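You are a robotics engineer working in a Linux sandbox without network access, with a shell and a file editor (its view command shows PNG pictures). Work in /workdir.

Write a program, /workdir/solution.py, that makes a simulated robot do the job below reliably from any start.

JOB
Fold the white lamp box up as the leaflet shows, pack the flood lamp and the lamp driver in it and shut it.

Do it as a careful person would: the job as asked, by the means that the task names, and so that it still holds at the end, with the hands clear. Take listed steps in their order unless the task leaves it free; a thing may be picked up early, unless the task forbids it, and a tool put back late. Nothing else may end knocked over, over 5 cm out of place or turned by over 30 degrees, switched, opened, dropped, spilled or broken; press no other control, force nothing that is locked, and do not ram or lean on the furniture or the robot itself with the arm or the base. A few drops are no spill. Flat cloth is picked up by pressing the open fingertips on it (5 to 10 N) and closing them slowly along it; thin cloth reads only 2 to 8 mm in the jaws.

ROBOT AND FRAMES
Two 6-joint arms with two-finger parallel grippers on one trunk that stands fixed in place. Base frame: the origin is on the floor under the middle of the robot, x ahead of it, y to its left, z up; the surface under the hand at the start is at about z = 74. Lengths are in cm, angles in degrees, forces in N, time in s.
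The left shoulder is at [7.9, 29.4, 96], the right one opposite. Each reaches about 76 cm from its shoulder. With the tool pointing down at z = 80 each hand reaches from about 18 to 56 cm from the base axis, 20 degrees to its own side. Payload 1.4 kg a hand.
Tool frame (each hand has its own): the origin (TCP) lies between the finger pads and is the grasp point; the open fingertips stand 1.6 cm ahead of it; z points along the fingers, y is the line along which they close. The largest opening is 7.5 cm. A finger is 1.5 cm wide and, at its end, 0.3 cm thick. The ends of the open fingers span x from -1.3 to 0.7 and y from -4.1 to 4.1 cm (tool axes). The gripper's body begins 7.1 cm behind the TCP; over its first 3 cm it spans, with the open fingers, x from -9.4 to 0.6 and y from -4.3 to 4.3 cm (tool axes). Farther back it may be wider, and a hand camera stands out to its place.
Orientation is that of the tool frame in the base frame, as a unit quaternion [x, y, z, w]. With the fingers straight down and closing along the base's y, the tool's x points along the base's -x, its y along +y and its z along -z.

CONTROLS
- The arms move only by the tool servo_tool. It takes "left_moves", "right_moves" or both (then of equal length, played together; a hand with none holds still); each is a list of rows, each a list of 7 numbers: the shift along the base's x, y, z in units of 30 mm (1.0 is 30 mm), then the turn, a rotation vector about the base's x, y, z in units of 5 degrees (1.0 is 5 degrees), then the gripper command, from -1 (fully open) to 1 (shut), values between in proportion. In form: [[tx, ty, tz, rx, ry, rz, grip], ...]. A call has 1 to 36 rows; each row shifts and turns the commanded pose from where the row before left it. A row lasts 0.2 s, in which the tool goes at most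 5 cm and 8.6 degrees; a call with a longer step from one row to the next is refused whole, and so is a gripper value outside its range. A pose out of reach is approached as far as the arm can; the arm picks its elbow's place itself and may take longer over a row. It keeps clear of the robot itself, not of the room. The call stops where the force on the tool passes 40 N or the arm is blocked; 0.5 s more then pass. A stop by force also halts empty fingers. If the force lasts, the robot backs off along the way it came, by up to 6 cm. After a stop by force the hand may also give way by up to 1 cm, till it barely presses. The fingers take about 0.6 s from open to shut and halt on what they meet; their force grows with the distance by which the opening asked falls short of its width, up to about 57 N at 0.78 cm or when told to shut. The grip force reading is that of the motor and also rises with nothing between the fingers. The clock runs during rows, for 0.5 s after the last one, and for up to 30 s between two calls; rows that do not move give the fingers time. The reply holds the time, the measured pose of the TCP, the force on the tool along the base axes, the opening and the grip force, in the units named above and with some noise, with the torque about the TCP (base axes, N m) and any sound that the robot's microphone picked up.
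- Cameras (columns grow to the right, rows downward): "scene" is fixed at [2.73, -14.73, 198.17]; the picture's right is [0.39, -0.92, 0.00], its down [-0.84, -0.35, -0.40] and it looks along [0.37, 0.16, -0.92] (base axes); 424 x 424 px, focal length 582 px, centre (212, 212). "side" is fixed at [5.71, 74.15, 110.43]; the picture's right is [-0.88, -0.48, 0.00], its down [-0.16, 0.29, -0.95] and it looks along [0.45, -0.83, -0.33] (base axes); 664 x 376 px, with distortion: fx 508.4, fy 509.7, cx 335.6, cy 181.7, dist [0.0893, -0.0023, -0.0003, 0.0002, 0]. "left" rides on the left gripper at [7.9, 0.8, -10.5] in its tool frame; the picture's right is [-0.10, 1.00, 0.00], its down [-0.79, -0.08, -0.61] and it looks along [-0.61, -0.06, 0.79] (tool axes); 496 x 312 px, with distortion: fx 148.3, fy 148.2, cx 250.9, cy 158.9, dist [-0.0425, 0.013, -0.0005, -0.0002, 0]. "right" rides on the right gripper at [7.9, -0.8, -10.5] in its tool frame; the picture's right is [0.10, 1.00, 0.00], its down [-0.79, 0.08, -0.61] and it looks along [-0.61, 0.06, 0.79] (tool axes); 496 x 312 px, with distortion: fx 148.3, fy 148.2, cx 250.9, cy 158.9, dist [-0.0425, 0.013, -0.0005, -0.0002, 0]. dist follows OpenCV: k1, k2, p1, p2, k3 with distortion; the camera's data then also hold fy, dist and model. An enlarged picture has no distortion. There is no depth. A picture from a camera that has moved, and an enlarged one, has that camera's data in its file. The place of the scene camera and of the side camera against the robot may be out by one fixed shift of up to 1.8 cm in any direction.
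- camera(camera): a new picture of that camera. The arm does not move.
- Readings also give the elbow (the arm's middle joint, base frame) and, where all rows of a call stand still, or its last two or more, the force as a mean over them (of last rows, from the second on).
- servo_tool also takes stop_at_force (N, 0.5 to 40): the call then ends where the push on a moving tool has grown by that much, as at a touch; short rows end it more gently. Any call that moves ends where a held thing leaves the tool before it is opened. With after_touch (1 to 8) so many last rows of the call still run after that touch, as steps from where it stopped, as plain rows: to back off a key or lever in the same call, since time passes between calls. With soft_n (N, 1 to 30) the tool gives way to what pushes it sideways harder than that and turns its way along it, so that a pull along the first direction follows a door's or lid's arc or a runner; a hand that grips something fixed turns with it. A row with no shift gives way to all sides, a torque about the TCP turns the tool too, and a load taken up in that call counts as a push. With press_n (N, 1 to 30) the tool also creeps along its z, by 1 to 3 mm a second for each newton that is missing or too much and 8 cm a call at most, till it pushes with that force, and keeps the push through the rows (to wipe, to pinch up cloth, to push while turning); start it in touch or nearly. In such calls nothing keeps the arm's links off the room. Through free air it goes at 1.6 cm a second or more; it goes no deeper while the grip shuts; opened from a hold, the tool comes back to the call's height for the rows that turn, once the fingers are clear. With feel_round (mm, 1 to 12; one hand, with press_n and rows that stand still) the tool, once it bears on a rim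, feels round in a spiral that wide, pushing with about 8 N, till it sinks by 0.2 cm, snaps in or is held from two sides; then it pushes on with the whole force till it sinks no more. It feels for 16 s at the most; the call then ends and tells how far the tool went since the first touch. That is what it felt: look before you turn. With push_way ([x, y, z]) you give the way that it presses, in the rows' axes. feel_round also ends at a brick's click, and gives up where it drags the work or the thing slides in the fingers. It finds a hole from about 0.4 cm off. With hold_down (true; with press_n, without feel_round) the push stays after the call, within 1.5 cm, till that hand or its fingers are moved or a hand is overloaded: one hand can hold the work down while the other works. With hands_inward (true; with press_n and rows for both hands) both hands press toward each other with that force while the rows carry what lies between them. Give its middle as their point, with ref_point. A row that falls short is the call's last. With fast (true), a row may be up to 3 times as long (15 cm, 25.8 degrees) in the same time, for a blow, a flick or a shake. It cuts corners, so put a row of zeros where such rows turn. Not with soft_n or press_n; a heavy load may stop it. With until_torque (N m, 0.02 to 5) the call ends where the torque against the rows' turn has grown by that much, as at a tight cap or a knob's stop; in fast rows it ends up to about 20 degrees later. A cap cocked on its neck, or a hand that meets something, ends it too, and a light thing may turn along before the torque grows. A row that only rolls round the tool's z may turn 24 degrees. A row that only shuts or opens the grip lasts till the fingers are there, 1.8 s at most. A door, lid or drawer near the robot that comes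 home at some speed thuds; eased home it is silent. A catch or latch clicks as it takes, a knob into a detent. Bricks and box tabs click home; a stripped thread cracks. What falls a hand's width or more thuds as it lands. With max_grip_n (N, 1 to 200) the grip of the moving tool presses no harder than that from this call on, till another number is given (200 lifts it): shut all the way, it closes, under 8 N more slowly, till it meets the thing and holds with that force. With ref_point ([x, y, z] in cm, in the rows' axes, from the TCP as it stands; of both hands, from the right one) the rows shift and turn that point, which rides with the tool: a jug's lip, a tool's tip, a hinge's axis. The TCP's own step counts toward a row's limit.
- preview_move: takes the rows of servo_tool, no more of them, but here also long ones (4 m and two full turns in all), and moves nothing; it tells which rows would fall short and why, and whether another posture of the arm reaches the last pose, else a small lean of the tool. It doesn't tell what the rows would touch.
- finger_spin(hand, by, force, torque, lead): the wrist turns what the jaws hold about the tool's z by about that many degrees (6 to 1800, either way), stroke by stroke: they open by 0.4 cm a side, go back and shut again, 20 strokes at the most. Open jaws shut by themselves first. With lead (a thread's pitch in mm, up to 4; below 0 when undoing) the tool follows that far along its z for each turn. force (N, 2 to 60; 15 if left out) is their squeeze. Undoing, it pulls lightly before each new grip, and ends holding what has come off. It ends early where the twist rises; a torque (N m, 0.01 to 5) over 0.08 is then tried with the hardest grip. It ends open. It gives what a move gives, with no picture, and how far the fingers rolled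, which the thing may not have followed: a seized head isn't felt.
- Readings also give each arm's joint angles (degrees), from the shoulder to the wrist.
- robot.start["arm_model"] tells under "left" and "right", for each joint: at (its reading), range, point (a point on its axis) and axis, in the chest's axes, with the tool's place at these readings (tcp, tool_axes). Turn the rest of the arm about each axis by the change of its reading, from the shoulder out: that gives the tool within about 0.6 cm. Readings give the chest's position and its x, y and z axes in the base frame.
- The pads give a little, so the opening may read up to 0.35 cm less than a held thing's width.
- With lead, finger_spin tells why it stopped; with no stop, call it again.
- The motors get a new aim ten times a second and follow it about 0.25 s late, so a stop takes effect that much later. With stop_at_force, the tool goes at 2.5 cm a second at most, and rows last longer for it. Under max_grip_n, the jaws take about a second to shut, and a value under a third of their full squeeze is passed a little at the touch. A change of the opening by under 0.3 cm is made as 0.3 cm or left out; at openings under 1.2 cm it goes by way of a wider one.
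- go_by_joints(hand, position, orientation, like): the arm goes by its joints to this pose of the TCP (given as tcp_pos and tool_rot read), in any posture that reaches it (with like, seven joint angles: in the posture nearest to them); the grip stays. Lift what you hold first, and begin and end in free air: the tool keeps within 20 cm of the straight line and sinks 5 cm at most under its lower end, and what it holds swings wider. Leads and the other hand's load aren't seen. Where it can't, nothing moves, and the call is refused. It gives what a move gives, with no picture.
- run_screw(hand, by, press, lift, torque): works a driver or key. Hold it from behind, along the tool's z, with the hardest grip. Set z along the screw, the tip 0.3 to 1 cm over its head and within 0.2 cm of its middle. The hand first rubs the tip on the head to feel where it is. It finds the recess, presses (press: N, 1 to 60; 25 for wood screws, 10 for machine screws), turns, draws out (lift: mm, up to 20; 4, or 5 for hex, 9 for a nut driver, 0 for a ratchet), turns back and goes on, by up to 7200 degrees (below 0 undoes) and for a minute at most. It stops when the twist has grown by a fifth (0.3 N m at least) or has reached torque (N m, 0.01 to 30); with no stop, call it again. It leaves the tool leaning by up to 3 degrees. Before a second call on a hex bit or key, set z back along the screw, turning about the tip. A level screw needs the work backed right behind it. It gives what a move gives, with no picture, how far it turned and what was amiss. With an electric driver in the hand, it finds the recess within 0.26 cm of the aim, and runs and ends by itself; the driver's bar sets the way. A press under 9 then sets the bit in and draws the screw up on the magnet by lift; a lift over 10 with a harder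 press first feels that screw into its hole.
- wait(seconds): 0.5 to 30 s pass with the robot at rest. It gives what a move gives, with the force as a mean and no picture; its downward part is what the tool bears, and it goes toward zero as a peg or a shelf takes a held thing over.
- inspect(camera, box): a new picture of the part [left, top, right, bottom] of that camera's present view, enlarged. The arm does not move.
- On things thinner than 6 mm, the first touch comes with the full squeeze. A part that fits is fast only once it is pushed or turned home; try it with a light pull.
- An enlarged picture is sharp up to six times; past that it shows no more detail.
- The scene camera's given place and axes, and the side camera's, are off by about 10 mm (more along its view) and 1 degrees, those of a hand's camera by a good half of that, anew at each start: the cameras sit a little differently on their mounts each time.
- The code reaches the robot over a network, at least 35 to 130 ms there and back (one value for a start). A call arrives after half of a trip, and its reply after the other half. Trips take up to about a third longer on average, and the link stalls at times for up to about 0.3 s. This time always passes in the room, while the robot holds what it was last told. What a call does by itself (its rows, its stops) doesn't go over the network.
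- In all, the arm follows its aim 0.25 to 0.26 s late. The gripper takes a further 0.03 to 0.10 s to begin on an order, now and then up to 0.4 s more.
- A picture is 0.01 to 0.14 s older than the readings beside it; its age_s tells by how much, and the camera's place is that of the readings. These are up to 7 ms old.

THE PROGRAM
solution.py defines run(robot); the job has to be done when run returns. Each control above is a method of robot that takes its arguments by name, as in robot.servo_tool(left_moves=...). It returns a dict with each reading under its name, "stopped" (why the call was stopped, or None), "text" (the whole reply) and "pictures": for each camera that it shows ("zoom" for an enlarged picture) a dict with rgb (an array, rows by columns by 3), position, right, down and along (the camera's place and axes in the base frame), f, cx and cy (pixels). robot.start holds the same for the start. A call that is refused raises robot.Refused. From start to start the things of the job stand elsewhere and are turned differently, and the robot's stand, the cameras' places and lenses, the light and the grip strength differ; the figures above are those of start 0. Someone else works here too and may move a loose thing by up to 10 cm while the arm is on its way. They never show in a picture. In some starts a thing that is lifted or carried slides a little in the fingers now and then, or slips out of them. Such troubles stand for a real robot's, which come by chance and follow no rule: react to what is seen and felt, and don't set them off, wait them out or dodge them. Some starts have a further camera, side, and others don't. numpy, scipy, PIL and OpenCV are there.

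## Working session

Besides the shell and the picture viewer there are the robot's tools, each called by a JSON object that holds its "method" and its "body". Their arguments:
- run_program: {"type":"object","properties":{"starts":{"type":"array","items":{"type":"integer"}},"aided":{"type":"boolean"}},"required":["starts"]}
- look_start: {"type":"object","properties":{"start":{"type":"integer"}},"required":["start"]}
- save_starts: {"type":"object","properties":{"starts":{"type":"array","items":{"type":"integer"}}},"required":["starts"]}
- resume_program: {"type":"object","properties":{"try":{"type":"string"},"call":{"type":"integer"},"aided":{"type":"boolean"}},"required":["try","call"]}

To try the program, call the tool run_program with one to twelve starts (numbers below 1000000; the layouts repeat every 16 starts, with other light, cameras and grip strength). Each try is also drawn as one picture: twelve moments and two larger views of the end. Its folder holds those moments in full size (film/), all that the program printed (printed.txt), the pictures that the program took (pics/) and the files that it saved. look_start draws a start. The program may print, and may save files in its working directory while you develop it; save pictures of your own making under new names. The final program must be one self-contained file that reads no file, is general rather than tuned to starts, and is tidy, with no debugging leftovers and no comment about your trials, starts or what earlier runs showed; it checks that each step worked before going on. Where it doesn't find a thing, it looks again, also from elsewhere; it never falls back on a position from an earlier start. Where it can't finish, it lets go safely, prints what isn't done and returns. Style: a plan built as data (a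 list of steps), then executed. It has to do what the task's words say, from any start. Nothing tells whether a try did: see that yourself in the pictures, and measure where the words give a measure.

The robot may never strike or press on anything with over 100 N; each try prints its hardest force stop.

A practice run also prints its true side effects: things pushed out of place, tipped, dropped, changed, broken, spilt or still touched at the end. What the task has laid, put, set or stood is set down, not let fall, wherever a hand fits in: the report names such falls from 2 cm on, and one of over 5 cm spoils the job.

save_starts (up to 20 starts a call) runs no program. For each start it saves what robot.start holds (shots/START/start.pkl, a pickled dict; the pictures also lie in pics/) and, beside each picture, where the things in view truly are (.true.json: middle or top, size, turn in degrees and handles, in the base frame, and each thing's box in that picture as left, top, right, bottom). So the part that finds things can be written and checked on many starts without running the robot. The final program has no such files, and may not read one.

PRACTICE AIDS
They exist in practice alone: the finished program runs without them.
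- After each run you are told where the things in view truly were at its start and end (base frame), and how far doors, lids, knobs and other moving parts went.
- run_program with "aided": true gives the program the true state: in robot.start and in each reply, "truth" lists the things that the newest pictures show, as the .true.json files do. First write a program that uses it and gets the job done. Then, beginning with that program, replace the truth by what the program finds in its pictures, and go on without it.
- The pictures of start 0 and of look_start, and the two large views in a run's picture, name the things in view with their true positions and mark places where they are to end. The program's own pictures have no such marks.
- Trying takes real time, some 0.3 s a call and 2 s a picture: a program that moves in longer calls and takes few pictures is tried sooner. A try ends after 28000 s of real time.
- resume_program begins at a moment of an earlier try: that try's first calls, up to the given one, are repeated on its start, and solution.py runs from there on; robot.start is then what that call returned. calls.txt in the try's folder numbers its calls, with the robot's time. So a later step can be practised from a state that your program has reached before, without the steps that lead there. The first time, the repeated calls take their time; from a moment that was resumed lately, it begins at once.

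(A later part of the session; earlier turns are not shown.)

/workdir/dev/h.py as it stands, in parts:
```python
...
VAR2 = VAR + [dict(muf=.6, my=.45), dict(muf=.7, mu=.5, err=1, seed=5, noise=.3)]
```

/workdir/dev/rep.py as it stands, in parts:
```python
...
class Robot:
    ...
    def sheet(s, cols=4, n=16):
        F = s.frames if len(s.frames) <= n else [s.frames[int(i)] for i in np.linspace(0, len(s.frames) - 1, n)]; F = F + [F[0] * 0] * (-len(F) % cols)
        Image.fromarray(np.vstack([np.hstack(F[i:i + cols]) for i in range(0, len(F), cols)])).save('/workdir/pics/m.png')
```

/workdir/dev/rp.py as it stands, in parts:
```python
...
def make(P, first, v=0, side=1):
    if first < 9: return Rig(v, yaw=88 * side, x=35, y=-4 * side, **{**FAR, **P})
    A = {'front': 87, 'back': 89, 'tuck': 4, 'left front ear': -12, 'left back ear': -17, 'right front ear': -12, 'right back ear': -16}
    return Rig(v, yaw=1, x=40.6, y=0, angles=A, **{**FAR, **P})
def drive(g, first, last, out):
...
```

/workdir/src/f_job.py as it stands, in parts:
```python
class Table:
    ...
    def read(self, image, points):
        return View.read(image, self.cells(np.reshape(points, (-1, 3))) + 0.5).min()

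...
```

```bash
cd /workdir && cat > /tmp/v1.py <<'EOF'
exec(open('/workdir/dev/rp.py').read().split("if __name__")[0])
c,first,last=map(int,sys.argv[1:4]); lo=int(sys.argv[4]) if len(sys.argv)>4 else first
g=make(VAR2[c],first,0,1 if c%2==0 else -1); out=[]; drive(g,first,lo,out); g.v=2; g.snap=1; g.r.VIEW=dict(az=200,el=35,at=(0,0,5),half=25)
drive(g,lo,last,out); g.r.sheet(4,16)
EOF
python /tmp/v1.py 0 4 9 7 | cut -c1-250; python /tmp/v1.py 1 4 13 9 | cut -c1-250 | tail -22
```

```text
DO 7 fold the front and back walls
0|45s r[-2.6  0.3  2.4]F[-1 -5  6] 34.6 -3.5 86 t0 front=140 back=42 lid=4 tuck=15 lfe=-13 rfe=-13   ['box-Lf1', 'fw-Rf-1', 'fw-Rf1']
1|47s r[-2.   0.4  0.9]F[ 1 -2 12] 34.6 -3.5 86 t0 front=170 back=42 lid=4 tuck=15 lfe=-90 rfe=-90   ['box-Lf1', 'fw-Rf-1', 'fw-Rf1']
2|50s l[20.1 -0.1 22.9]F[0 0 0] 34.6 -3.5 86 t0 front=170 back=42 lid=4 tuck=15 lfe=-90 rfe=-90   ['box-Lf1', 'fw-Rf-1']
3|53s l[13.2  0.2  2.8]F[0 0 0] 34.6 -3.5 86 t0 front=170 back=42 lid=4 tuck=15 lfe=-90 rfe=-90   ['fw-Rf-1']
4|55s l[2.5 0.2 2.9]F[0 2 3] 34.6 -3.5 86 t0 front=170 back=135 lid=6 tuck=15 lfe=-90 lbe=-8 rfe=-90 rbe=-8   ['Lbody-lid', 'Lbody-rlw', 'bw-Lf-1', 'fw-Rf-1']
5|59s r[-22.   -0.1  10. ]F[0 0 0] 34.6 -3.5 86 t0 front=104 back=135 lid=6 tuck=15 lfe=-67 lbe=-8 rfe=-67 rbe=-8   ['bw-Lf-1', 'fw-Rf-1']
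6|61s l[1.9 0.2 2. ]F[ 0  0 13] 34.6 -3.5 86 t0 front=105 back=151 lid=-17 tuck=15 lfe=-67 lbe=-54 rfe=-67 rbe=-54   ['bw-Lf-1', 'bw-Lf1']
7|75s l[22.  -0.1 12. ]F[0 0 0] 34.7 -4.1 85 t0 front=103 back=97 lid=6 tuck=15 lfe=-67 lbe=-36 rfe=-67 rbe=-36   ['bw-Lf-1', 'bw-Lf1']
DO 8 turn the box
8|79s l[-6.5  3.2  8.6]F[-1 -1  2] r[-20.    1.1  16. ]F[0 0 0] 34.7 -4.1 85 t0 front=103 back=127 lid=19 tuck=-35 lfe=-67 lbe=-36 rfe=-67 rbe=-36   ['Lf-1-tf', 'Lf1-lid']
9|81s l[-2.5  2.9  8. ]F[-4  4 22] 34.9 -4.6 85 t0 front=100 back=179 lid=-82 lfe=-67 lbe=-90 rfe=-67 rbe=-90  LIMIT left [ 59.  46.  85.  37. 107.  52.] wrist [29. -9. 95.] cam [18. -8. 87.] ['Lf-1-lid', 'Lf-1-tf', 'Lf1-lid', 'Lf1-tf', 'Lslide-1-tf'
10|87s l[6.4 0.3 9.2]F[0 0 0] 28.8 -10.8 3 t0 front=100 back=118 lid=-81 tuck=37 lfe=-67 lbe=-68 lo=7 rfe=-67 rbe=-68 rw=3  LIMIT left [ 59.  37.  96.  26. 102.  33.] wrist [28. -6. 97.] cam [18. -2. 89.] ['Lbody-tf', 'Lf-1-lid', 'Lf-1-llw', 'Lf-1-tf
11|89s l[20.   1.8 13. ]F[0 0 0] 28.9 -10.8 3 t0 front=100 back=98 lid=-81 tuck=37 lfe=-67 lbe=-68 lo=7 rfe=-67 rbe=-68 rw=3   ['Lf1-llw']
4|106s l[6.5 8.5 3.6]F[-4 13 10] 40.7 -0.3 -5 t0 front=87 back=85 lid=-3 tuck=4 lfe=-96 lbe=74 rfe=-67 rbe=-41   ['Lcam-lfe', 'Rf-1-rlw', 'box-Rf-1', 'fw-Rslide-1', 'lbe-Lf-1', 'lbe-Lf1']
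5|109s l[ 2.2 15.   5.9]F[0 0 0] 40.6 -0.3 -5 t0 front=87 back=90 lid=-2 tuck=4 lfe=-73 lbe=39 rfe=-67 rbe=-41   ['Lcam-lfe', 'box-Rf-1', 'lbe-Lf-1']
DO 9 fold the left back ear in
6|111s l[ 4.2 11.9  2.9]F[0 0 0] 40.6 -0.3 -5 t0 front=87 back=90 lid=-2 tuck=4 lfe=-73 lbe=39 rfe=-67 rbe=-41   ['box-Rf-1']
7|116s l[5.  5.1 3.4]F[-2  0  1] 40.6 -0.3 -5 t0 front=87 back=84 lid=-6 tuck=4 lfe=-73 lbe=180 lw=-7 rfe=-67 rbe=-41   ['Lf-1-llw', 'Lf1-llw', 'box-Rf-1', 'lbe-Lf-1', 'lbe-Lf1']
8|119s l[ 2.3 15.   5.9]F[0 0 0] 40.6 -0.3 -5 t0 front=87 back=84 lid=-5 tuck=4 lfe=-73 lbe=108 lw=-2 rfe=-67 rbe=-41   ['Lf-1-llw', 'Lf1-llw', 'box-Rf-1', 'lbe-Lf-1', 'lbe-Lf1']
DO 10 fold the left front ear in
9|122s l[-10.5   8.1   2.2]F[-4  2  3] 40.7 -0.3 -5 t0 front=86 back=84 lid=-5 tuck=4 lfe=-75 lbe=108 lw=-2 rfe=-67 rbe=-41   ['Lf-1-lfe', 'box-Rf-1']
10|128s l[-4.5  5.7  3.1]F[2 1 0] 40.7 -0.3 -5 t0 front=86 back=84 lid=-5 tuck=4 lfe=177 lbe=108 lw=-2 rfe=-67 rbe=-41   ['Lf-1-lfe', 'Lf1-lfe', 'box-Rf-1', 'fw-Lf1', 'fw-Rslide-1']
11|130s l[-2.3 15.   6. ]F[0 0 0] 40.7 -0.3 -5 t0 front=87 back=84 lid=-5 tuck=4 lfe=105 lbe=108 lw=-2 rfe=-67 rbe=-41   ['Lf1-lfe', 'box-Rf-1', 'fw-Lf1']
DO 11 fold the right back ear in
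12|133s r[ -2.7 -21.4  14. ]F[0 0 0] 40.7 -0.3 -5 t0 front=87 back=84 lid=-5 tuck=4 lfe=105 lbe=108 lw=-2 rfe=-67 rbe=-41   ['box-Rf-1']
13|137s l[-3.2  3.3  4.9]F[0 0 0] r[ -3.1 -21.6  13.9]F[0 0 0] 40.7 -0.3 -5 t0 front=87 back=84 lid=-5 tuck=4 lfe=105 lbe=108 lw=-2 rfe=-67 rbe=-41   []
14|139s l[-2.3  3.5  1. ]F[0 0 0] 40.7 -0.3 -5 t0 front=87 back=84 lid=-5 tuck=4 lfe=105 lbe=108 lw=-2 rfe=-67 rbe=-41   ['fw-Lf1']
15|141s l[-2.3  3.5  0.5]F[ 0  0 17] 40.7 -0.3 -5 t0 front=86 back=84 lid=-5 tuck=4 lfe=105 lbe=108 lw=-2 rfe=-67 rbe=-41   ['box-Lf1', 'fw-Lslide1']
16|143s r[ 8.6 -9.8  2.9]F[0 0 0] 40.7 -0.3 -5 t0 front=86 back=90 lid=-4 tuck=4 lfe=105 lbe=108 lw=-2 rfe=-67 rbe=-38   ['box-Lf1', 'fw-Lslide1', 'rbe-Rf-1']
17|151s r[ 6.  -5.2  4.1]F[0 0 0] 40.7 -0.3 -5 t0 front=87 back=16 lid=-5 tuck=4 lfe=105 lbe=108 lw=-2 rfe=-67 rbe=136   ['box-Lf1', 'fw-Lslide1', 'rbe-Rf-1', 'rbe-Rf1']
18|153s r[  2.5 -15.    5.9]F[0 0 0] 40.7 -0.3 -5 t0 front=87 back=17 lid=-5 tuck=4 lfe=105 lbe=108 lw=-2 rfe=-67 rbe=80   ['box-Lf1', 'fw-Lslide1', 'rbe-Rf-1', 'rbe-Rf1']
DO 12 fold the right front ear in
19|156s r[-10.6  -8.2   2.4]F[-3 -1  2] 40.7 -0.3 -5 t0 front=86 back=17 lid=-5 tuck=4 lfe=105 lbe=108 lw=-2 rfe=-70 rbe=80  LIMIT right [ 15.   2. 170. -24.  68.  94.] wrist [ 22. -26.  93.] cam [ 18. -12.  94.] ['Rf1-rfe', 'box-Lf1', 'fw-Lslide1']
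20|163s r[-5.1 -5.7  3. ]F[ 1 -1  0] 40.7 -0.3 -5 t0 front=78 back=17 lid=-5 tuck=4 lfe=99 lbe=108 lw=-2 rfe=178 rbe=80   ['Lf1-lfe', 'Rf-1-rfe', 'Rf1-rfe', 'box-Lf1', 'fw-Lslide1']
21|165s r[ -2.3 -15.    6. ]F[0 0 0] 40.7 -0.3 -5 t0 front=85 back=17 lid=-5 tuck=4 lfe=100 lbe=108 lw=-2 rfe=106 rbe=80   ['Lf1-lfe', 'Rf-1-rfe', 'box-Lf1']
```

```bash
cd /workdir && wc -l src/*.py dev/e31.py dev/tools.py && cat src/a_core.py src/b_arms.py
```

```text
   94 src/a_core.py
  173 src/b_arms.py
   85 src/c_model.py
  118 src/d_view.py
   43 src/d_witems.py
  115 src/e_eyes.py
  101 src/f_job.py
   94 src/f_kblank.py
  124 src/f_litems.py
  247 src/g_fold.py
  101 src/h_shut.py
   51 src/z_run.py
   27 dev/e31.py
   89 dev/tools.py
 1462 total
"""Fold a roll-end mailer box, pack the flood lamp and the lamp driver in it and shut it.

Lengths are in cm and angles in degrees. The box frame has its origin under the middle of the box's
floor, x toward the lid, y toward the left side wall and z up. Hand poses are written for the left
hand and are mirrored for the right one.
"""
import re
from contextlib import suppress
from functools import partial
from itertools import permutations
from typing import Callable, NamedTuple

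import cv2
import numpy as np
from scipy.optimize import least_squares
from scipy.spatial.transform import Rotation

TABLE = 74.0
LEFT, RIGHT = 1, -1
NAME = {LEFT: 'left', RIGHT: 'right'}
DOWN = np.diag([-1.0, 1.0, -1.0])
TIP = np.array([0.05, 0.0, 1.6])
WIDEST = 7.5


class Trouble(Exception):
    """A step cannot be done."""


def vec(*values):
    return np.array(values, float)


def turn(x=0.0, y=0.0, z=0.0):
    """The rotation matrix of a rotation vector in degrees."""
    return Rotation.from_rotvec([x, y, z], degrees=True).as_matrix()


def turn_of(matrix):
    return Rotation.from_matrix(matrix).as_rotvec(degrees=True)


def cos(angle):
    return np.cos(np.radians(angle))


def sin(angle):
    return np.sin(np.radians(angle))


def wrap(angle, period=360.0):
    return (angle + period / 2) % period - period / 2


def corners(xs, ys, zs):
    return np.array([(x, y, z) for x in xs for y in ys for z in zs], float)


class Pose(NamedTuple):
    """Where the fingertips are, how the hand is turned and opened, and the force with which it pushes."""
    tip: np.ndarray
    axes: np.ndarray
    gap: float = 0.0
    push: np.ndarray = np.zeros(3)

    def toward(self, other, share):
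        axes = turn(*turn_of(other.axes @ self.axes.T) * share) @ self.axes
        return Pose(self.tip + (other.tip - self.tip) * share, axes, self.gap + (other.gap - self.gap) * share,
                    self.push + (other.push - self.push) * share)


class Frame:
    """A place and a heading on the table."""

    def __init__(self, x=0.0, y=0.0, yaw=0.0):
        self.x, self.y, self.yaw = float(x), float(y), float(yaw)
        self.origin, self.axes = vec(x, y, TABLE), turn(z=yaw)

    def to_base(self, points):
        return np.asarray(points, float) @ self.axes.T + self.origin

    def from_base(self, points):
        return (np.asarray(points, float) - self.origin) @ self.axes

    def moved(self, x, y, yaw=0.0):
        """The frame that lies at this place and heading within this one."""
        return Frame(*self.to_base([x, y, 0])[:2], self.yaw + yaw)

    def pose(self, side, x, y, z, yaw=0.0, ahead=0.0, out=0.0, gap=0.0, push=(0, 0, 0)):
        """Fingertips at (x, y, z); the hand is turned by yaw and then leans ahead (+x) and out (+y)."""
        axes = self.axes @ turn(-side * out, ahead) @ turn(z=side * yaw) @ DOWN
        return Pose(self.to_base([x, side * y, z]), axes, gap, self.axes @ (vec(1, side, 1) * push))


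FLANGE = np.array([4.36, 0.0, 16.64])
CAMERA_END = np.array([8.8, 0.0, -12.7])
UPPER_ARM, FOREARM, WRIST_LINK, FOREARM_BEND = 26.4, 25.22, 7.4, 13.76
JOINT_RANGE = np.array([[-148, 173], [-88, 118], [2, 175], [-88, 88], [2, 178], [-118, 118]])
STIFFNESS = np.array([80.0, 80.0, 80.0, 10.0, 10.0, 10.0])
FRICTION, LOAD_FRICTION = np.array([0.28, 0.12, 0.2, 0.8, 0.72, 0.72]), 0.18
SAG = np.array([0.0, 0.03, 0.05, 0.0, 0.0, 0.0])
SOFTNESS = np.array([0.2, 0.2, 0.13])


def forward(side, joints):
    """The tool's place and axes for six joint angles, and a point on and the way of each joint's axis."""
    swing = turn(z=-side * joints[0])
    base = vec(6, 30 * side, 96)
    shoulder = base + swing @ vec(2, 0, 0)
    elbow = shoulder + swing @ turn(y=joints[1])[:, 2] * UPPER_ARM
    cuff = elbow + swing @ turn(y=joints[1] + joints[2] - FOREARM_BEND)[:, 2] * FOREARM
    link = swing @ turn(y=sum(joints[1:4]))
    wrist = cuff + link[:, 2] * WRIST_LINK
    axes = link @ turn(x=side * (90 - joints[4])) @ turn(z=-side * joints[5])
    ways = [vec(0, 0, -side), swing[:, 1], swing[:, 1], swing[:, 1], -side * link[:, 0], -side * axes[:, 2]]
    return wrist + axes @ FLANGE, axes, np.array([base, shoulder, elbow, cuff, wrist, wrist]), np.array(ways)


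def inverse(side, place, axes):
    """The joint angles for a tool pose, and the margin in degrees by which the arm reaches it."""
    wrist = place - axes @ FLANGE - vec(6, 30 * side, 96)
    bearing = np.degrees(np.arctan2(wrist[1], wrist[0]))
    pitch, roll, spin = Rotation.from_matrix(turn(z=-bearing) @ axes).as_euler('YXZ', degrees=True)
    pitch %= 360
    far, high = np.hypot(*wrist[:2]) - 2 - WRIST_LINK * sin(pitch), wrist[2] - WRIST_LINK * cos(pitch)
    span = np.hypot(far, high)
    bend = np.degrees(np.arccos(np.clip((span ** 2 - UPPER_ARM ** 2 - FOREARM ** 2) / (2 * UPPER_ARM * FOREARM), -1, 1)))
    shoulder = np.degrees(np.arctan2(far, high) - np.arctan2(FOREARM * sin(bend), UPPER_ARM + FOREARM * cos(bend)))
    elbow = bend + FOREARM_BEND
    joints = vec(-side * bearing, shoulder, elbow, pitch - shoulder - elbow, 90 - side * roll, -side * spin)
    margin = min(np.min(joints - JOINT_RANGE[:, 0]), np.min(JOINT_RANGE[:, 1] - joints), 4 * (UPPER_ARM + FOREARM - span))
    return joints, margin


class Arm:
    """One soft arm. It turns a wanted pose into a command that allows for joint errors, friction and load."""

    def __init__(self, side, reading):
        self.side, self.name = side, NAME[side]
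        self.errors = np.zeros(6)
        self.note(reading)
        self.aim = self.pose()
        self.rest()

    def note(self, reading):
        self.place = vec(*reading[self.name + '_tcp_pos'])
        self.axes = Rotation.from_quat(reading[self.name + '_tool_rot']).as_matrix()
        self.joints = inverse(self.side, self.place, self.axes)[0]
        self.gap, self.force = reading[self.name + '_finger_gap'], vec(*reading[self.name + '_wrist_force'])

    def pose(self):
        place, axes = forward(self.side, self.joints + self.errors)[:2]
        return Pose(place + axes @ TIP, axes, self.gap)

    def rest(self):
        """After a stop the robot's command is the measured pose."""
        self.aim = self.pose()._replace(gap=self.aim.gap)
        self.command, self.wanted, self.lead, self.unsure = (self.place, self.axes), self.joints, np.zeros(6), False

    def fall_short(self):
        """After a row that was out of reach the command has fallen short as far as the hand has."""
        self.wanted = self.joints + self.wanted - self.joints_for(self.aim)[0]
        self.aim = self.pose()._replace(gap=self.aim.gap, push=self.aim.push)
        self.command, self.unsure = forward(self.side, self.wanted + self.lead)[:2], True

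    def correct(self, errors):
        """Takes over new joint errors, without moving."""
        place, axes = forward(self.side, self.joints_for(self.aim)[0] + errors)[:2]
        self.errors, self.aim = errors, self.aim._replace(tip=place + axes @ TIP, axes=axes)

    def joints_for(self, pose):
        joints, margin = inverse(self.side, pose.tip - pose.axes @ TIP, pose.axes)
        return joints - self.errors, margin

    def allows(self, pose):
        """Whether the arm reaches this pose with its wrist and its camera clear of the trunk and of its own upper arm."""
        joints, margin = self.joints_for(pose)
        place, axes, points, _ = forward(self.side, joints + self.give(joints, pose.push))
        camera, upper_arm = place + axes @ CAMERA_END, np.linspace(points[0], points[2], 8)
        return margin > 4 and points[4, 0] > 22.5 and (camera[0] > 18.5 or camera[2] > 89.5) \
            and np.linalg.norm(upper_arm - camera, axis=1).min() > 8

    def give(self, joints, push):
        """How far the joints give way when the fingertips push with this force."""
        place, axes, points, ways = forward(self.side, joints)
        return np.degrees(np.cross(ways, place + axes @ TIP - points) @ push / 100 / STIFFNESS)

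    def weight(self, joints):
        """How far the joints would give way to the arm's own weight."""
        place, axes, points, ways = forward(self.side, joints)
        masses = ((points[1:3].mean(axis=0), 1.3, 2), (points[2:4].mean(axis=0), 0.9, 3), (points[4], 0.7, 4), (place + axes @ vec(-3, 0, -9), 0.9, 6))
        torques = sum(np.cross(ways, middle - points)[:, 2] * -9.81 * mass * (np.arange(6) < joints_before) for middle, mass, joints_before in masses)
        return np.degrees(torques / 100 / STIFFNESS)

    def row(self, pose):
        joints = self.joints_for(pose)[0]
        give, weight = self.give(joints, pose.push), self.weight(joints)
        wanted, friction = joints + give - SAG * weight, FRICTION + LOAD_FRICTION * np.abs(weight - give)
        self.lead = np.clip(self.lead + 5 * (wanted - self.wanted), -friction, friction)
        place, axes = forward(self.side, wanted + self.lead)[:2]
        shift, rotation = place - self.command[0], turn_of(axes @ self.command[1].T)
        self.aim, self.wanted, self.command = pose, wanted, (place, axes)
        return [float(v) for v in (*shift / 3, *rotation / 5, np.clip(1 - 2 * pose.gap / WIDEST, -1, 1))]


class Arms(dict):
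    """Both arms, by side."""

    def __init__(self, robot):
        super().__init__({side: Arm(side, robot.start) for side in NAME})
        self.robot, self.reading, self.clicks = robot, robot.start, 0

    def call(self, control, **arguments):
        try:
            self.reading = getattr(self.robot, control)(**arguments)
        except self.robot.Refused as refusal:
            raise Trouble(f'the robot refused a move ({refusal})') from refusal
        for arm in self.values():
            arm.note(self.reading)
        self.clicks += self.reading['text'].count('click')
        return self.reading['text']

    def make_sure(self, arm):
        """In free air, a hand whose command is no longer known exactly is given it anew."""
        if arm.unsure and arm.aim.tip[2] > TABLE + 7.5 and not arm.aim.push.any() and arm.allows(arm.aim):
            place, axes = forward(arm.side, arm.wanted)[:2]
            with suppress(Trouble):
                self.call('go_by_joints', hand=arm.name, position=place.tolist(), like=np.insert(arm.wanted, 2, 0).tolist(),
                          orientation=Rotation.from_matrix(axes).as_quat().tolist())
                arm.command, arm.lead, arm.unsure = (place, axes), np.zeros(6), False

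    def move(self, ways, step=3.5, swing=7.0, carrying=False, **options):
        """ways: for each side a list of poses. The hands pass their n-th poses together.

        Card that slides out from between the fingers ends the move only if something is being carried.
        """
        for side in ways:
            self.make_sure(self[side])
        paths = {side: [self[side].aim] for side in ways}
        for k in range(max(map(len, ways.values()))):
            legs = {side: (paths[side][-1], way[min(k, len(way) - 1)]) for side, way in ways.items()}
            count = int(np.ceil(max(max(np.linalg.norm(b.tip - a.tip + (b.push - a.push) * SOFTNESS) / step,
                                        np.linalg.norm(turn_of(b.axes @ a.axes.T)) / swing, 0.1) for a, b in legs.values())))
            for side, (a, b) in legs.items():
                paths[side] += [a.toward(b, n / count) for n in range(1, count + 1)]
        first = 1
        while first < len(next(iter(paths.values()))):
            rows = {NAME[side] + '_moves': [self[side].row(pose) for pose in path[first:first + 36]] for side, path in paths.items()}
            every = np.array(sum(rows.values(), []))
            long_rows = np.linalg.norm(every[:, :3], axis=1).max() > 1.65 or np.linalg.norm(every[:, 3:6], axis=1).max() > 1.7
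            text = self.call('servo_tool', **rows, **options, **({'fast': True} if long_rows else {}))
            if not self.reading['stopped']:
                for side in ways:
                    if f'{NAME[side]} hand out of reach' in text:
                        self[side].fall_short()
                first += 36
                continue
            holds = {side: [arm.aim] for side, arm in self.items() if side not in ways and arm.aim.push.any()}
            for arm in self.values():
                arm.rest()
            if holds:
                self.move(holds, step=1.0)
            slipped = re.search(r'row (\d+).*left the tool', text)
            if carrying or not slipped:
                return False
            first += int(slipped[1])
        return True
```

```bash
cd /workdir && cat src/c_model.py src/f_job.py src/z_run.py dev/e31.py dev/tools.py
```

```text
CARD = 0.2
HALF_WIDTH, HALF_LENGTH, HEIGHT = 5.1, 8.58, 6.19
EAR_HINGE, WING_HINGE, LID_DEPTH = 8.35, 7.75, 9.93


def mirrored(points, sx=1, sy=1):
    return [(sx * x, sy * y) for x, y in points]


def symmetric(half):
    return half + mirrored(half[::-1], sy=-1)


def cut_pattern():
    """The flat blank: for each panel its parent, a point on its crease, its outward way and its outline."""
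    ear = [(5.3, 8.35), (5.3, 12.5), (5.7, 12.93), (9.6, 12.93), (11.05, 10.45), (11.15, 8.35)]
    wing = [(11.5, 7.75), (11.8, 9.2), (12.6, 10.5), (14.1, 12.1), (15.8, 12.98), (19.05, 12.98), (20.9, 7.75)]
    corner = [(24.55 + 2.3 * sin(a), 5.03 + 2.3 * cos(a)) for a in (0, 30, 60, 90)]
    notch = [(-11.27, 1.05), (-10.53, 0.74), (-10.22, 0.0)]
    panels = {
        'floor': (None, None, None, symmetric([(-5.1, 8.58), (5.1, 8.58)])),
        'back': ('floor', (5.1, 0), (1, 0), symmetric([(5.1, 8.35), (11.3, 8.35)])),
        'front': ('floor', (-5.1, 0), (-1, 0), symmetric([(-5.1, 8.35), (-11.27, 8.35)] + notch)),
        'lid': ('back', (11.3, 0), (1, 0), symmetric([(11.3, 7.75), (21.23, 7.75)])),
        'tuck': ('lid', (21.23, 0), (1, 0), symmetric([(21.23, 7.33)] + corner))}
    for side, name in NAME.items():
        for part, parent, crease, outline in (
                ('front ear', 'front', 8.35, mirrored(ear, sx=-1)),
                ('back ear', 'back', 8.35, ear),
                ('wing', 'lid', 7.75, wing),
                ('outer', 'floor', 8.58, [(5.2, 8.58), (5.2, 14.77), (-5.2, 14.77), (-5.2, 8.58)]),
                ('top', name + ' outer', 14.77, [(4.9, 14.77), (4.9, 15.26), (-4.9, 15.26), (-4.9, 14.77)]),
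                ('inner', name + ' top', 15.26, [(4.9, 15.26), (4.65, 21.15), (-4.65, 21.15), (-4.9, 15.26)])):
            panels[f'{name} {part}'] = (parent, (0, side * crease), (0, side), mirrored(outline, sy=side))
    return panels


PANELS = cut_pattern()


def folded(angles):
    """For each panel, the turn and the shift that take it from the flat blank to its place in the box frame."""
    places = {'floor': (np.eye(3), np.zeros(3))}
    for name, (parent, point, way, _) in list(PANELS.items())[1:]:
        point, fold = vec(*point, CARD / 2), turn(way[1] * angles[name], -way[0] * angles[name])
        axes, shift = places[parent]
        places[name] = axes @ fold, axes @ (point - fold @ point) + shift
    return places


def on_panel(angles, name, point):
    """Where a point given in the flat blank has got to."""
    axes, shift = folded(angles)[name]
    return np.asarray(point, float) @ axes.T + shift


def rim(name, spacing):
    """Points along a panel's outline in the flat blank, with the outward direction at each."""
    outline = np.array(PANELS[name][3], float)
    sense = np.sign(cv2.contourArea(outline.astype(np.float32), True))
    points, ways = [], []
    for a, b in zip(outline, np.roll(outline, -1, axis=0)):
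        length = np.linalg.norm(b - a)
        count = int(round(length / spacing))
        points += [(*(a + (b - a) * (k + 0.5) / count), CARD / 2) for k in range(count)]
        ways += [(sense * (b[1] - a[1]) / max(length, 1e-6), sense * (a[0] - b[0]) / max(length, 1e-6), 0)] * count
    return np.reshape(points, (-1, 3)), np.reshape(ways, (-1, 3))


def on_blank(points, margin=0.0):
    """Which of these points of the box frame lie on the flat blank, or within margin of it."""
    outlines = [np.float32(panel[3]) for panel in PANELS.values()]
    return np.array([max(cv2.pointPolygonTest(o, (float(p[0]), float(p[1])), True) for o in outlines) >= -margin for p in points])


def blank_outline():
    points, ways = map(np.vstack, zip(*(rim(name, 0.35) for name in PANELS)))
    free = ~on_blank(points + 0.6 * ways, 0.4)
    return points[free], ways[free]


OUTLINE, OUTWARD = blank_outline()
MIDDLE = np.array([5.0, 0.0, 0.0])


class Table:
    """What the pictures have shown of the table: where it is bare, and where its near edge runs."""

    def __init__(self, views, blank):
        self.grid = table_grid(1.0)
        bare = np.zeros(self.grid.shape[:2], bool)
        for view in views:
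            bare |= view.read(view.card(), view.project(self.grid)) < -0.9
        bare = cv2.medianBlur(np.uint8(bare), 3)
        self.edge = float(np.percentile(np.argmax(bare[:, 26:106], axis=0), 30))
        self.bare = cv2.morphologyEx(bare | self.covered([blank], 1.0), cv2.MORPH_CLOSE, np.ones((11, 11)))
        self.bare[self.grid[..., 0] < self.edge] = 0
        self.room = cv2.distanceTransform(self.bare, cv2.DIST_L2, 5)
        ahead = self.bare | (self.grid[..., 0] < self.edge + 8) | (np.abs(self.grid[..., 1]) > 40)
        self.room_ahead = cv2.distanceTransform(np.uint8(ahead), cv2.DIST_L2, 5)

    def cells(self, points):
        return (np.asarray(points)[..., 1::-1] - self.grid[0, 0, 1::-1]).astype(np.float32)

    def covered(self, frames, margin):
        """The cells that the flat blank covers, or nearly, in any of these places."""
        outside = np.ones(self.grid.shape[:2], np.uint8)
        for frame in frames:
            for panel in PANELS.values():
                cv2.fillPoly(outside, [np.int32(self.cells(frame.to_base(np.c_[panel[3], np.zeros(len(panel[3]))])).round())], 0)
        return np.uint8(cv2.distanceTransform(outside, cv2.DIST_L2, 5) <= margin)

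    def read(self, image, points):
        return View.read(image, self.cells(np.reshape(points, (-1, 3))) + 0.5).min()

    def clearance(self, frame):
        return self.read(self.room_ahead, frame.to_base(OUTLINE))

    def has_room(self, pose):
        """Whether the fingertips are over bare table, and the hand clear of what stands behind."""
        return self.read(self.room, pose.tip) > 2.5 and self.read(self.room_ahead, pose.tip + pose.axes @ vec(-9.8, 0, -5.9)) > 1

    def backed_off(self, frame, clearance):
        """The frame, drawn toward the robot till the flat blank is that far from whatever stands behind it."""
        for back in np.arange(0, 20, 0.25):
            drawn = Frame(frame.x - back, frame.y, frame.yaw)
            if self.clearance(drawn) >= clearance:
                return drawn
        return frame

    def route(self, start, goal):
        """Places of the blank on its way to the goal."""
        first, last, spin = start.to_base(MIDDLE), goal.to_base(MIDDLE), wrap(goal.yaw - start.yaw)
        count = int(max(abs(spin) / 5, np.linalg.norm(last - first) / 2)) + 1
        route = [start]
        for k in range(1, count + 1):
            yaw = start.yaw + spin * k / count
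            frame = Frame(*(first + (last - first) * k / count - turn(z=yaw) @ MIDDLE)[:2], yaw)
            route.append(self.backed_off(frame, min(2.5, self.clearance(start) + 0.5 * k)))
        return route


BASE = Frame()
FINGER_HALF = 0.3


class Job:
    """The robot, and what it knows of the box and the things."""

    def __init__(self, robot):
        self.robot, self.arms = robot, Arms(robot)
        self.eyes = Eyes(robot, self.arms)
        self.box, self.angles = None, dict.fromkeys(list(PANELS)[1:], 0.0)
        self.table, self.goal, self.items, self.packed, self.locked = None, None, {}, set(), set()
        self.hold, self.way_out = None, []

    def go(self, ways, frame=None, **pace):
        """Moves the hands through poses, given as such or as the arguments of Frame.pose."""
        frame = frame or self.box
        return self.arms.move({side: [pose if isinstance(pose, Pose) else frame.pose(side, *pose) for pose in way]
                               for side, way in ways.items()}, **pace)

    def both(self, way, frame=None, **pace):
        return self.go({side: way for side in NAME}, frame, **pace)

    def stand_by(self, side):
        """A pose up and out of the way."""
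        return BASE.pose(side, 32, 24, 16, gap=self.arms[side].aim.gap)

    def let_go(self):
        """The hand that steadies the box leaves it."""
        if self.hold:
            side, self.hold = self.hold[0], None
            self.go({side: self.way_out}, step=3, max_grip_n=200)

    def steady(self, side, way_in, grip, way_out=None, other=None, frame=None):
        """One hand takes hold of the box, unless it has that hold already, while the other goes to its own start."""
        if self.hold == (side, way_in):
            return
        self.let_go()
        frame = frame or self.box
        self.go({side: way_in[:-1], **({-side: [other]} if other else {})}, frame)
        self.go({side: way_in[-1:]}, frame, step=2)
        self.go({side: grip}, frame, step=0.45, max_grip_n=20)
        self.hold, self.way_out = (side, way_in), [frame.pose(side, *pose) for pose in way_out or way_in[::-1]]
        self.see()
class Step(NamedTuple):
    """What is to be done, how, and by what it is known to be done."""
    title: str
    action: Callable
    done: Callable
    tries: int = 3


def at_least(angle, *names):
    return lambda job: sum(job.angles[name] for name in names) >= angle


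def side_steps(side):
    name = NAME[side]
    row = [f'{name} {part}' for part in ('outer', 'top', 'inner')]
    return [
        Step('set the front wall upright', partial(right_front, side=side), at_least(86, 'front')),
        Step('set the back wall upright', partial(right_back, side=side), at_least(86, 'back')),
        Step(f'lift the end of the {name} side', partial(flick_side, side=side), at_least(22, *row), 6),
        Step(f'raise the {name} side', partial(lift_side, side=side), at_least(30, row[0]), 2),
        Step(f'crease the top of the {name} side', partial(crease_top, side=side), at_least(40, row[1]), 2),
        Step(f'roll the {name} side over and lock it', partial(lock_side, side=side), lambda job: side in job.locked, 1)]


def make_plan():
    return [
        Step('find the flat box', survey, lambda job: job.table is not None, 2),
        *(Step(f'get the {name} out of the way', partial(park, name=name), partial(parked, name=name), 6) for name in (DRIVER, LAMP)),
        Step('lay the flat box crosswise', place_blank, blank_placed, 7),
        Step('lift the end of the lid', flick_tuck, at_least(15, 'back', 'lid', 'tuck'), 6),
        Step('raise the back wall', lift_back, at_least(30, 'back'), 2),
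        Step('raise the front wall', flick_front, at_least(20, 'front'), 6),
        Step('fold the front and back walls', fold_front_and_back, lambda job: min(job.angles['front'], job.angles['back']) > 62, 1),
        Step('turn the box', turn_box, lambda job: abs(wrap(job.box.yaw)) < 10, 1),
        *(Step(f'fold the {NAME[side]} {wall} ear in', partial(fold_ear, side=side, wall=wall), at_least(79, f'{NAME[side]} {wall} ear'))
          for side in (LEFT, RIGHT) for wall in ('back', 'front')),
        *side_steps(RIGHT), *side_steps(LEFT),
        *(Step(f'pack the {name}', partial(pack, name=name), lambda job, name=name: name in job.packed, 6) for name in (LAMP, DRIVER)),
        Step('fold the left wing', partial(fold_wing, side=LEFT, hold=hold_lid), at_least(79, 'left wing')),
        Step('fold the tuck flap', partial(fold_tuck, side=LEFT), at_least(50, 'tuck')),
        Step('fold the right wing', partial(fold_wing, side=RIGHT, hold=hold_front), at_least(79, 'right wing')),
        Step('shut the lid', partial(shut_lid, side=LEFT), at_least(86, 'lid'), 1)]


def carry_out(job, step):
    for _ in range(step.tries):
        if step.done(job):
            return
        step.action(job)
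    if not step.done(job):
        raise Trouble('it did not come off')
import traceback
def true_see(job, *a, **k):
    r = job.robot
    if PICS:
        for side in NAME: keep(job.eyes.look(side), NAME[side], job)
    true = r.box(); job.angles = {**job.angles, **r.angles()}
    if not hasattr(job, 'gauge'):
        job.gauge = Frame(*job.box.to_base(true.from_base(BASE.origin))[:2], job.box.yaw - true.yaw)
    job.box = job.gauge.moved(true.x, true.y, true.yaw); r.say('SEE', r.state())
Job.see = true_see
def drive(robot, job, first=0, last=99):
    plan = make_plan()
    for k, step in list(enumerate(plan))[first:last]:
        def action(job, step=step):
            robot.say('DO', k, step.title); robot.step = k; step.action(job)
        try:
            carry_out(job, step._replace(action=action))
        except Trouble as t:
            robot.say('FAILED', k, step.title, t, robot.state()); checkpoint(job, 'failed'); return
        except Exception:
            robot.say('CRASH', traceback.format_exc()); return
        if k == 0: robot.say('blank', fr(job.box), 'true', fr(robot.box()), 'edge', job.table.edge, 'goal', fr(job.goal), len(job.eyes.sightings), {short(n): (fr(i.frame), robot.T.get(n, {}).get('centre')) for n, i in job.items.items()})
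        if k in (3, 8, 12, 18, 24, 26, 29): checkpoint(job, f'after {k}')
    robot.say('ALL DONE', robot.state())
def run(robot):
    global PICS; PICS = True
    robot = Spy(robot); job = Job(robot); watch(job); drive(robot, job)
import os, pickle, re, time
np.set_printoptions(precision=1, suppress=True, linewidth=220)
START = int(re.findall(r'start(\d+)', os.getcwd())[-1]) if 'start' in os.getcwd() else 0
def short(n): return ''.join(w[0] for w in n.split()) if ' ' in n else n
TRUE = {'front wall': 'front', 'back wall': 'back', 'lid': 'lid', 'tuck flap': 'tuck'}
for _n in NAME.values(): TRUE.update({f'{_n} {a}': f'{_n} {b}' for a, b in (('front ear',) * 2, ('back ear',) * 2, ('lid wing', 'wing'), ('outer wall', 'outer'), ('wall top', 'top'), ('inner wall', 'inner'))})
class Spy:
    """passes calls on, keeps the truth and a log"""
    def __init__(s, robot):
        s.r, s.start, s.Refused, s.T, s.log, s.n = robot, robot.start, robot.Refused, {}, open('log.txt', 'w'), 0; s.note(robot.start); s.clock = 0
    def note(s, r):
        t = r.get('truth') or []
        for x in (t['things'] if isinstance(t, dict) else t): s.T[x['name']] = x
        s.clock = r.get('clock', getattr(s, 'clock', 0))
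    def __getattr__(s, name):
        def call(**k):
            r = getattr(s.r, name)(**k); s.note(r); s.n += 1
            odd = [l for l in r['text'].split('\n') if l and not l.startswith(('left_', 'right_', 'chest', 'clock', 'stops so far', 'truth')) and 'joints allow' not in l]
            if name in ('servo_tool', 'wait') and (odd or r['stopped']): s.say('  TEXT', (' | '.join(odd) or r['stopped'])[:230])
            return r
        return call
    def say(s, *a): print(f'{s.n}:{s.clock:.0f}s', *a, file=s.log, flush=True)
    def box(s):
        b = s.T.get('white lamp box'); return b and Frame(*b['centre'][:2], wrap(b['yaw'] + 90))
    def angles(s): return {v: s.T['white lamp box ' + k]['now'] for k, v in TRUE.items() if 'white lamp box ' + k in s.T}
    def state(s):
        b = s.box(); return '' if not b else f"box {b.x:.1f} {b.y:.1f} {b.yaw:.0f} t{s.T['white lamp box']['tilt']} " + ' '.join(f'{short(k)}={v:.0f}' for k, v in s.angles().items() if abs(v) > .9)
def tab(robot, name='right'):
    a = robot.angles(); o, t, i = (a[f'{name} {k}'] for k in ('outer', 'top', 'inner')); d = lambda a: vec(cos(a), sin(a))
    p = vec(8.584, .1) + 6.183 * d(o) + .492 * d(o + t) + 6.237 * d(o + t + i); robot.say(f'   tab {p[0]:.2f} {p[1]:.2f}', o, t, i)
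def fr(f): return 'None' if f is None else f'({f.x:.1f},{f.y:.1f},{f.yaw:.1f})'
def watch(job):
    """log every move"""
    move = job.arms.move
    def logged(ways, **k):
        ok = move(ways, **k); F = job.box or BASE
        with open('joints.pkl', 'ab') as f:
            for s in ways: a = job.arms[s]; pickle.dump((job.robot.n, s, a.wanted, a.lead, a.joints, a.aim.push, a.force, ok, a.gap), f)
        job.robot.say(' ', *[f"{NAME[s][0]}{F.from_base(job.arms[s].pose().tip)}e{job.arms[s].pose().tip - job.arms[s].aim.tip}F{job.arms[s].force.round().astype(int)}" for s in ways], job.robot.state()); return ok
    job.arms.move = logged
def keep(view, tag, job):
    d = {k: v for k, v in vars(view).items() if k in ('place', 'axes', 'focal', 'centre', 'lens', 'side', 'joints')}
    pickle.dump(dict(view=d, rgb=view.rgb.astype(np.uint8), clear=view.clear.astype(np.uint8), truth=dict(job.robot.T), box=job.box and (job.box.x, job.box.y, job.box.yaw), angles=dict(getattr(job, 'angles', {})), step=getattr(job.robot, 'step', 0) if 'step' in vars(job.robot) else -1, arms={s: (a.joints, a.errors, a.gap) for s, a in job.arms.items()}, gauge=(job.gauge.x, job.gauge.y, job.gauge.yaw) if hasattr(job, 'gauge') else None), open(f'v_{job.robot.n:03d}_{tag}.pkl', 'wb'))
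def prepare(robot):
    robot = Spy(robot); job = Job(robot); watch(job); job.survey(); say = robot.say
    say('blank', fr(job.box), 'true', fr(robot.box()), 'edge', job.table.edge, len(job.eyes.sightings), {short(n): (fr(i.frame), robot.T.get(n, {}).get('centre')) for n, i in job.items.items()})
    goal = job.blank_goal(); say('goal', fr(goal)); job.park(goal); say('parked', [robot.T.get(n, {}).get('centre') for n in SIZE])
    job.place_blank(goal); say('blank', fr(job.box), 'true', fr(robot.box()), len(job.eyes.sightings)); checkpoint(job, 'placed'); return robot, job

class _P(pickle.Pickler):
    def persistent_id(s, o):
        if isinstance(o, Spy): return 'robot'
        if isinstance(o, type) and globals().get(o.__name__) is o and o.__module__ == __name__: return o.__name__
        if isinstance(o, View) or type(o).__name__ == 'function' and o.__name__ == 'logged': return 'none'
def checkpoint(job, tag=''):
    with open(f'cp_{job.robot.n}.pkl', 'wb') as f:
        reading, job.arms.reading = job.arms.reading, None; _P(f).dump((job, job.robot.n, job.robot.T)); job.arms.reading = reading
    job.robot.say('CP', tag, job.robot.state())
def restore(robot, path):
    robot = Spy(robot)
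    class U(pickle.Unpickler):
        def persistent_load(s, k): return robot if k == 'robot' else None if k == 'none' else globals()[k]
    job, robot.n, T = U(open('/workdir/runs/' + path + '.pkl', 'rb')).load(); robot.T = {**T, **robot.T}; vars(job.arms).pop('move', None); watch(job); return robot, job
PICS = False
def true_see(job, *a, **k):
    """stands in for the tracker"""
    r = job.robot
    job.box, job.angles = r.box() or job.box, {**getattr(job, 'angles', {}), **r.angles()}
    if PICS:
        for side in NAME: keep(job.eyes.look(side), NAME[side], job)
    r.say('SEE', r.state())
Job.true_see = true_see
def snap(job, tag='', cam='scene', size=130):
    v = View(job.robot.start['pictures'][cam] if cam in job.robot.start['pictures'] else job.robot.camera(camera=cam)['pictures'][cam]); c = v.project(job.box.to_base([0, 0, 4])); h, w = v.light.shape
    x, y = int(np.clip(c[0] - size, 0, w - 2 * size)), int(np.clip(c[1] - size * .75, 0, h - size * 1.5))
    n = job.robot.n; im = job.robot.r.inspect(camera=cam, box=[x, y, x + 2 * size, y + int(size * 1.5)])['pictures']['zoom']['rgb']; job.robot.n += 1
    cv2.imwrite(f's_{n:03d}_{tag}.png', np.asarray(im)[..., ::-1])
class slow:
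    """with slow(job): every pose is a call of its own"""
    def __init__(s, job, cam=None, size=130): s.job, s.cam, s.size = job, cam, size
    def __enter__(s):
        s.move = move = s.job.arms.move
        def each(ways, **k):
            for n in range(max(map(len, ways.values()))):
                ok = move({side: [w[min(n, len(w) - 1)]] for side, w in ways.items()}, **k)
                if s.cam: snap(s.job, '', s.cam, s.size)
            return ok
        s.job.arms.move = each
    def __exit__(s, *a): s.job.arms.move = s.move
```

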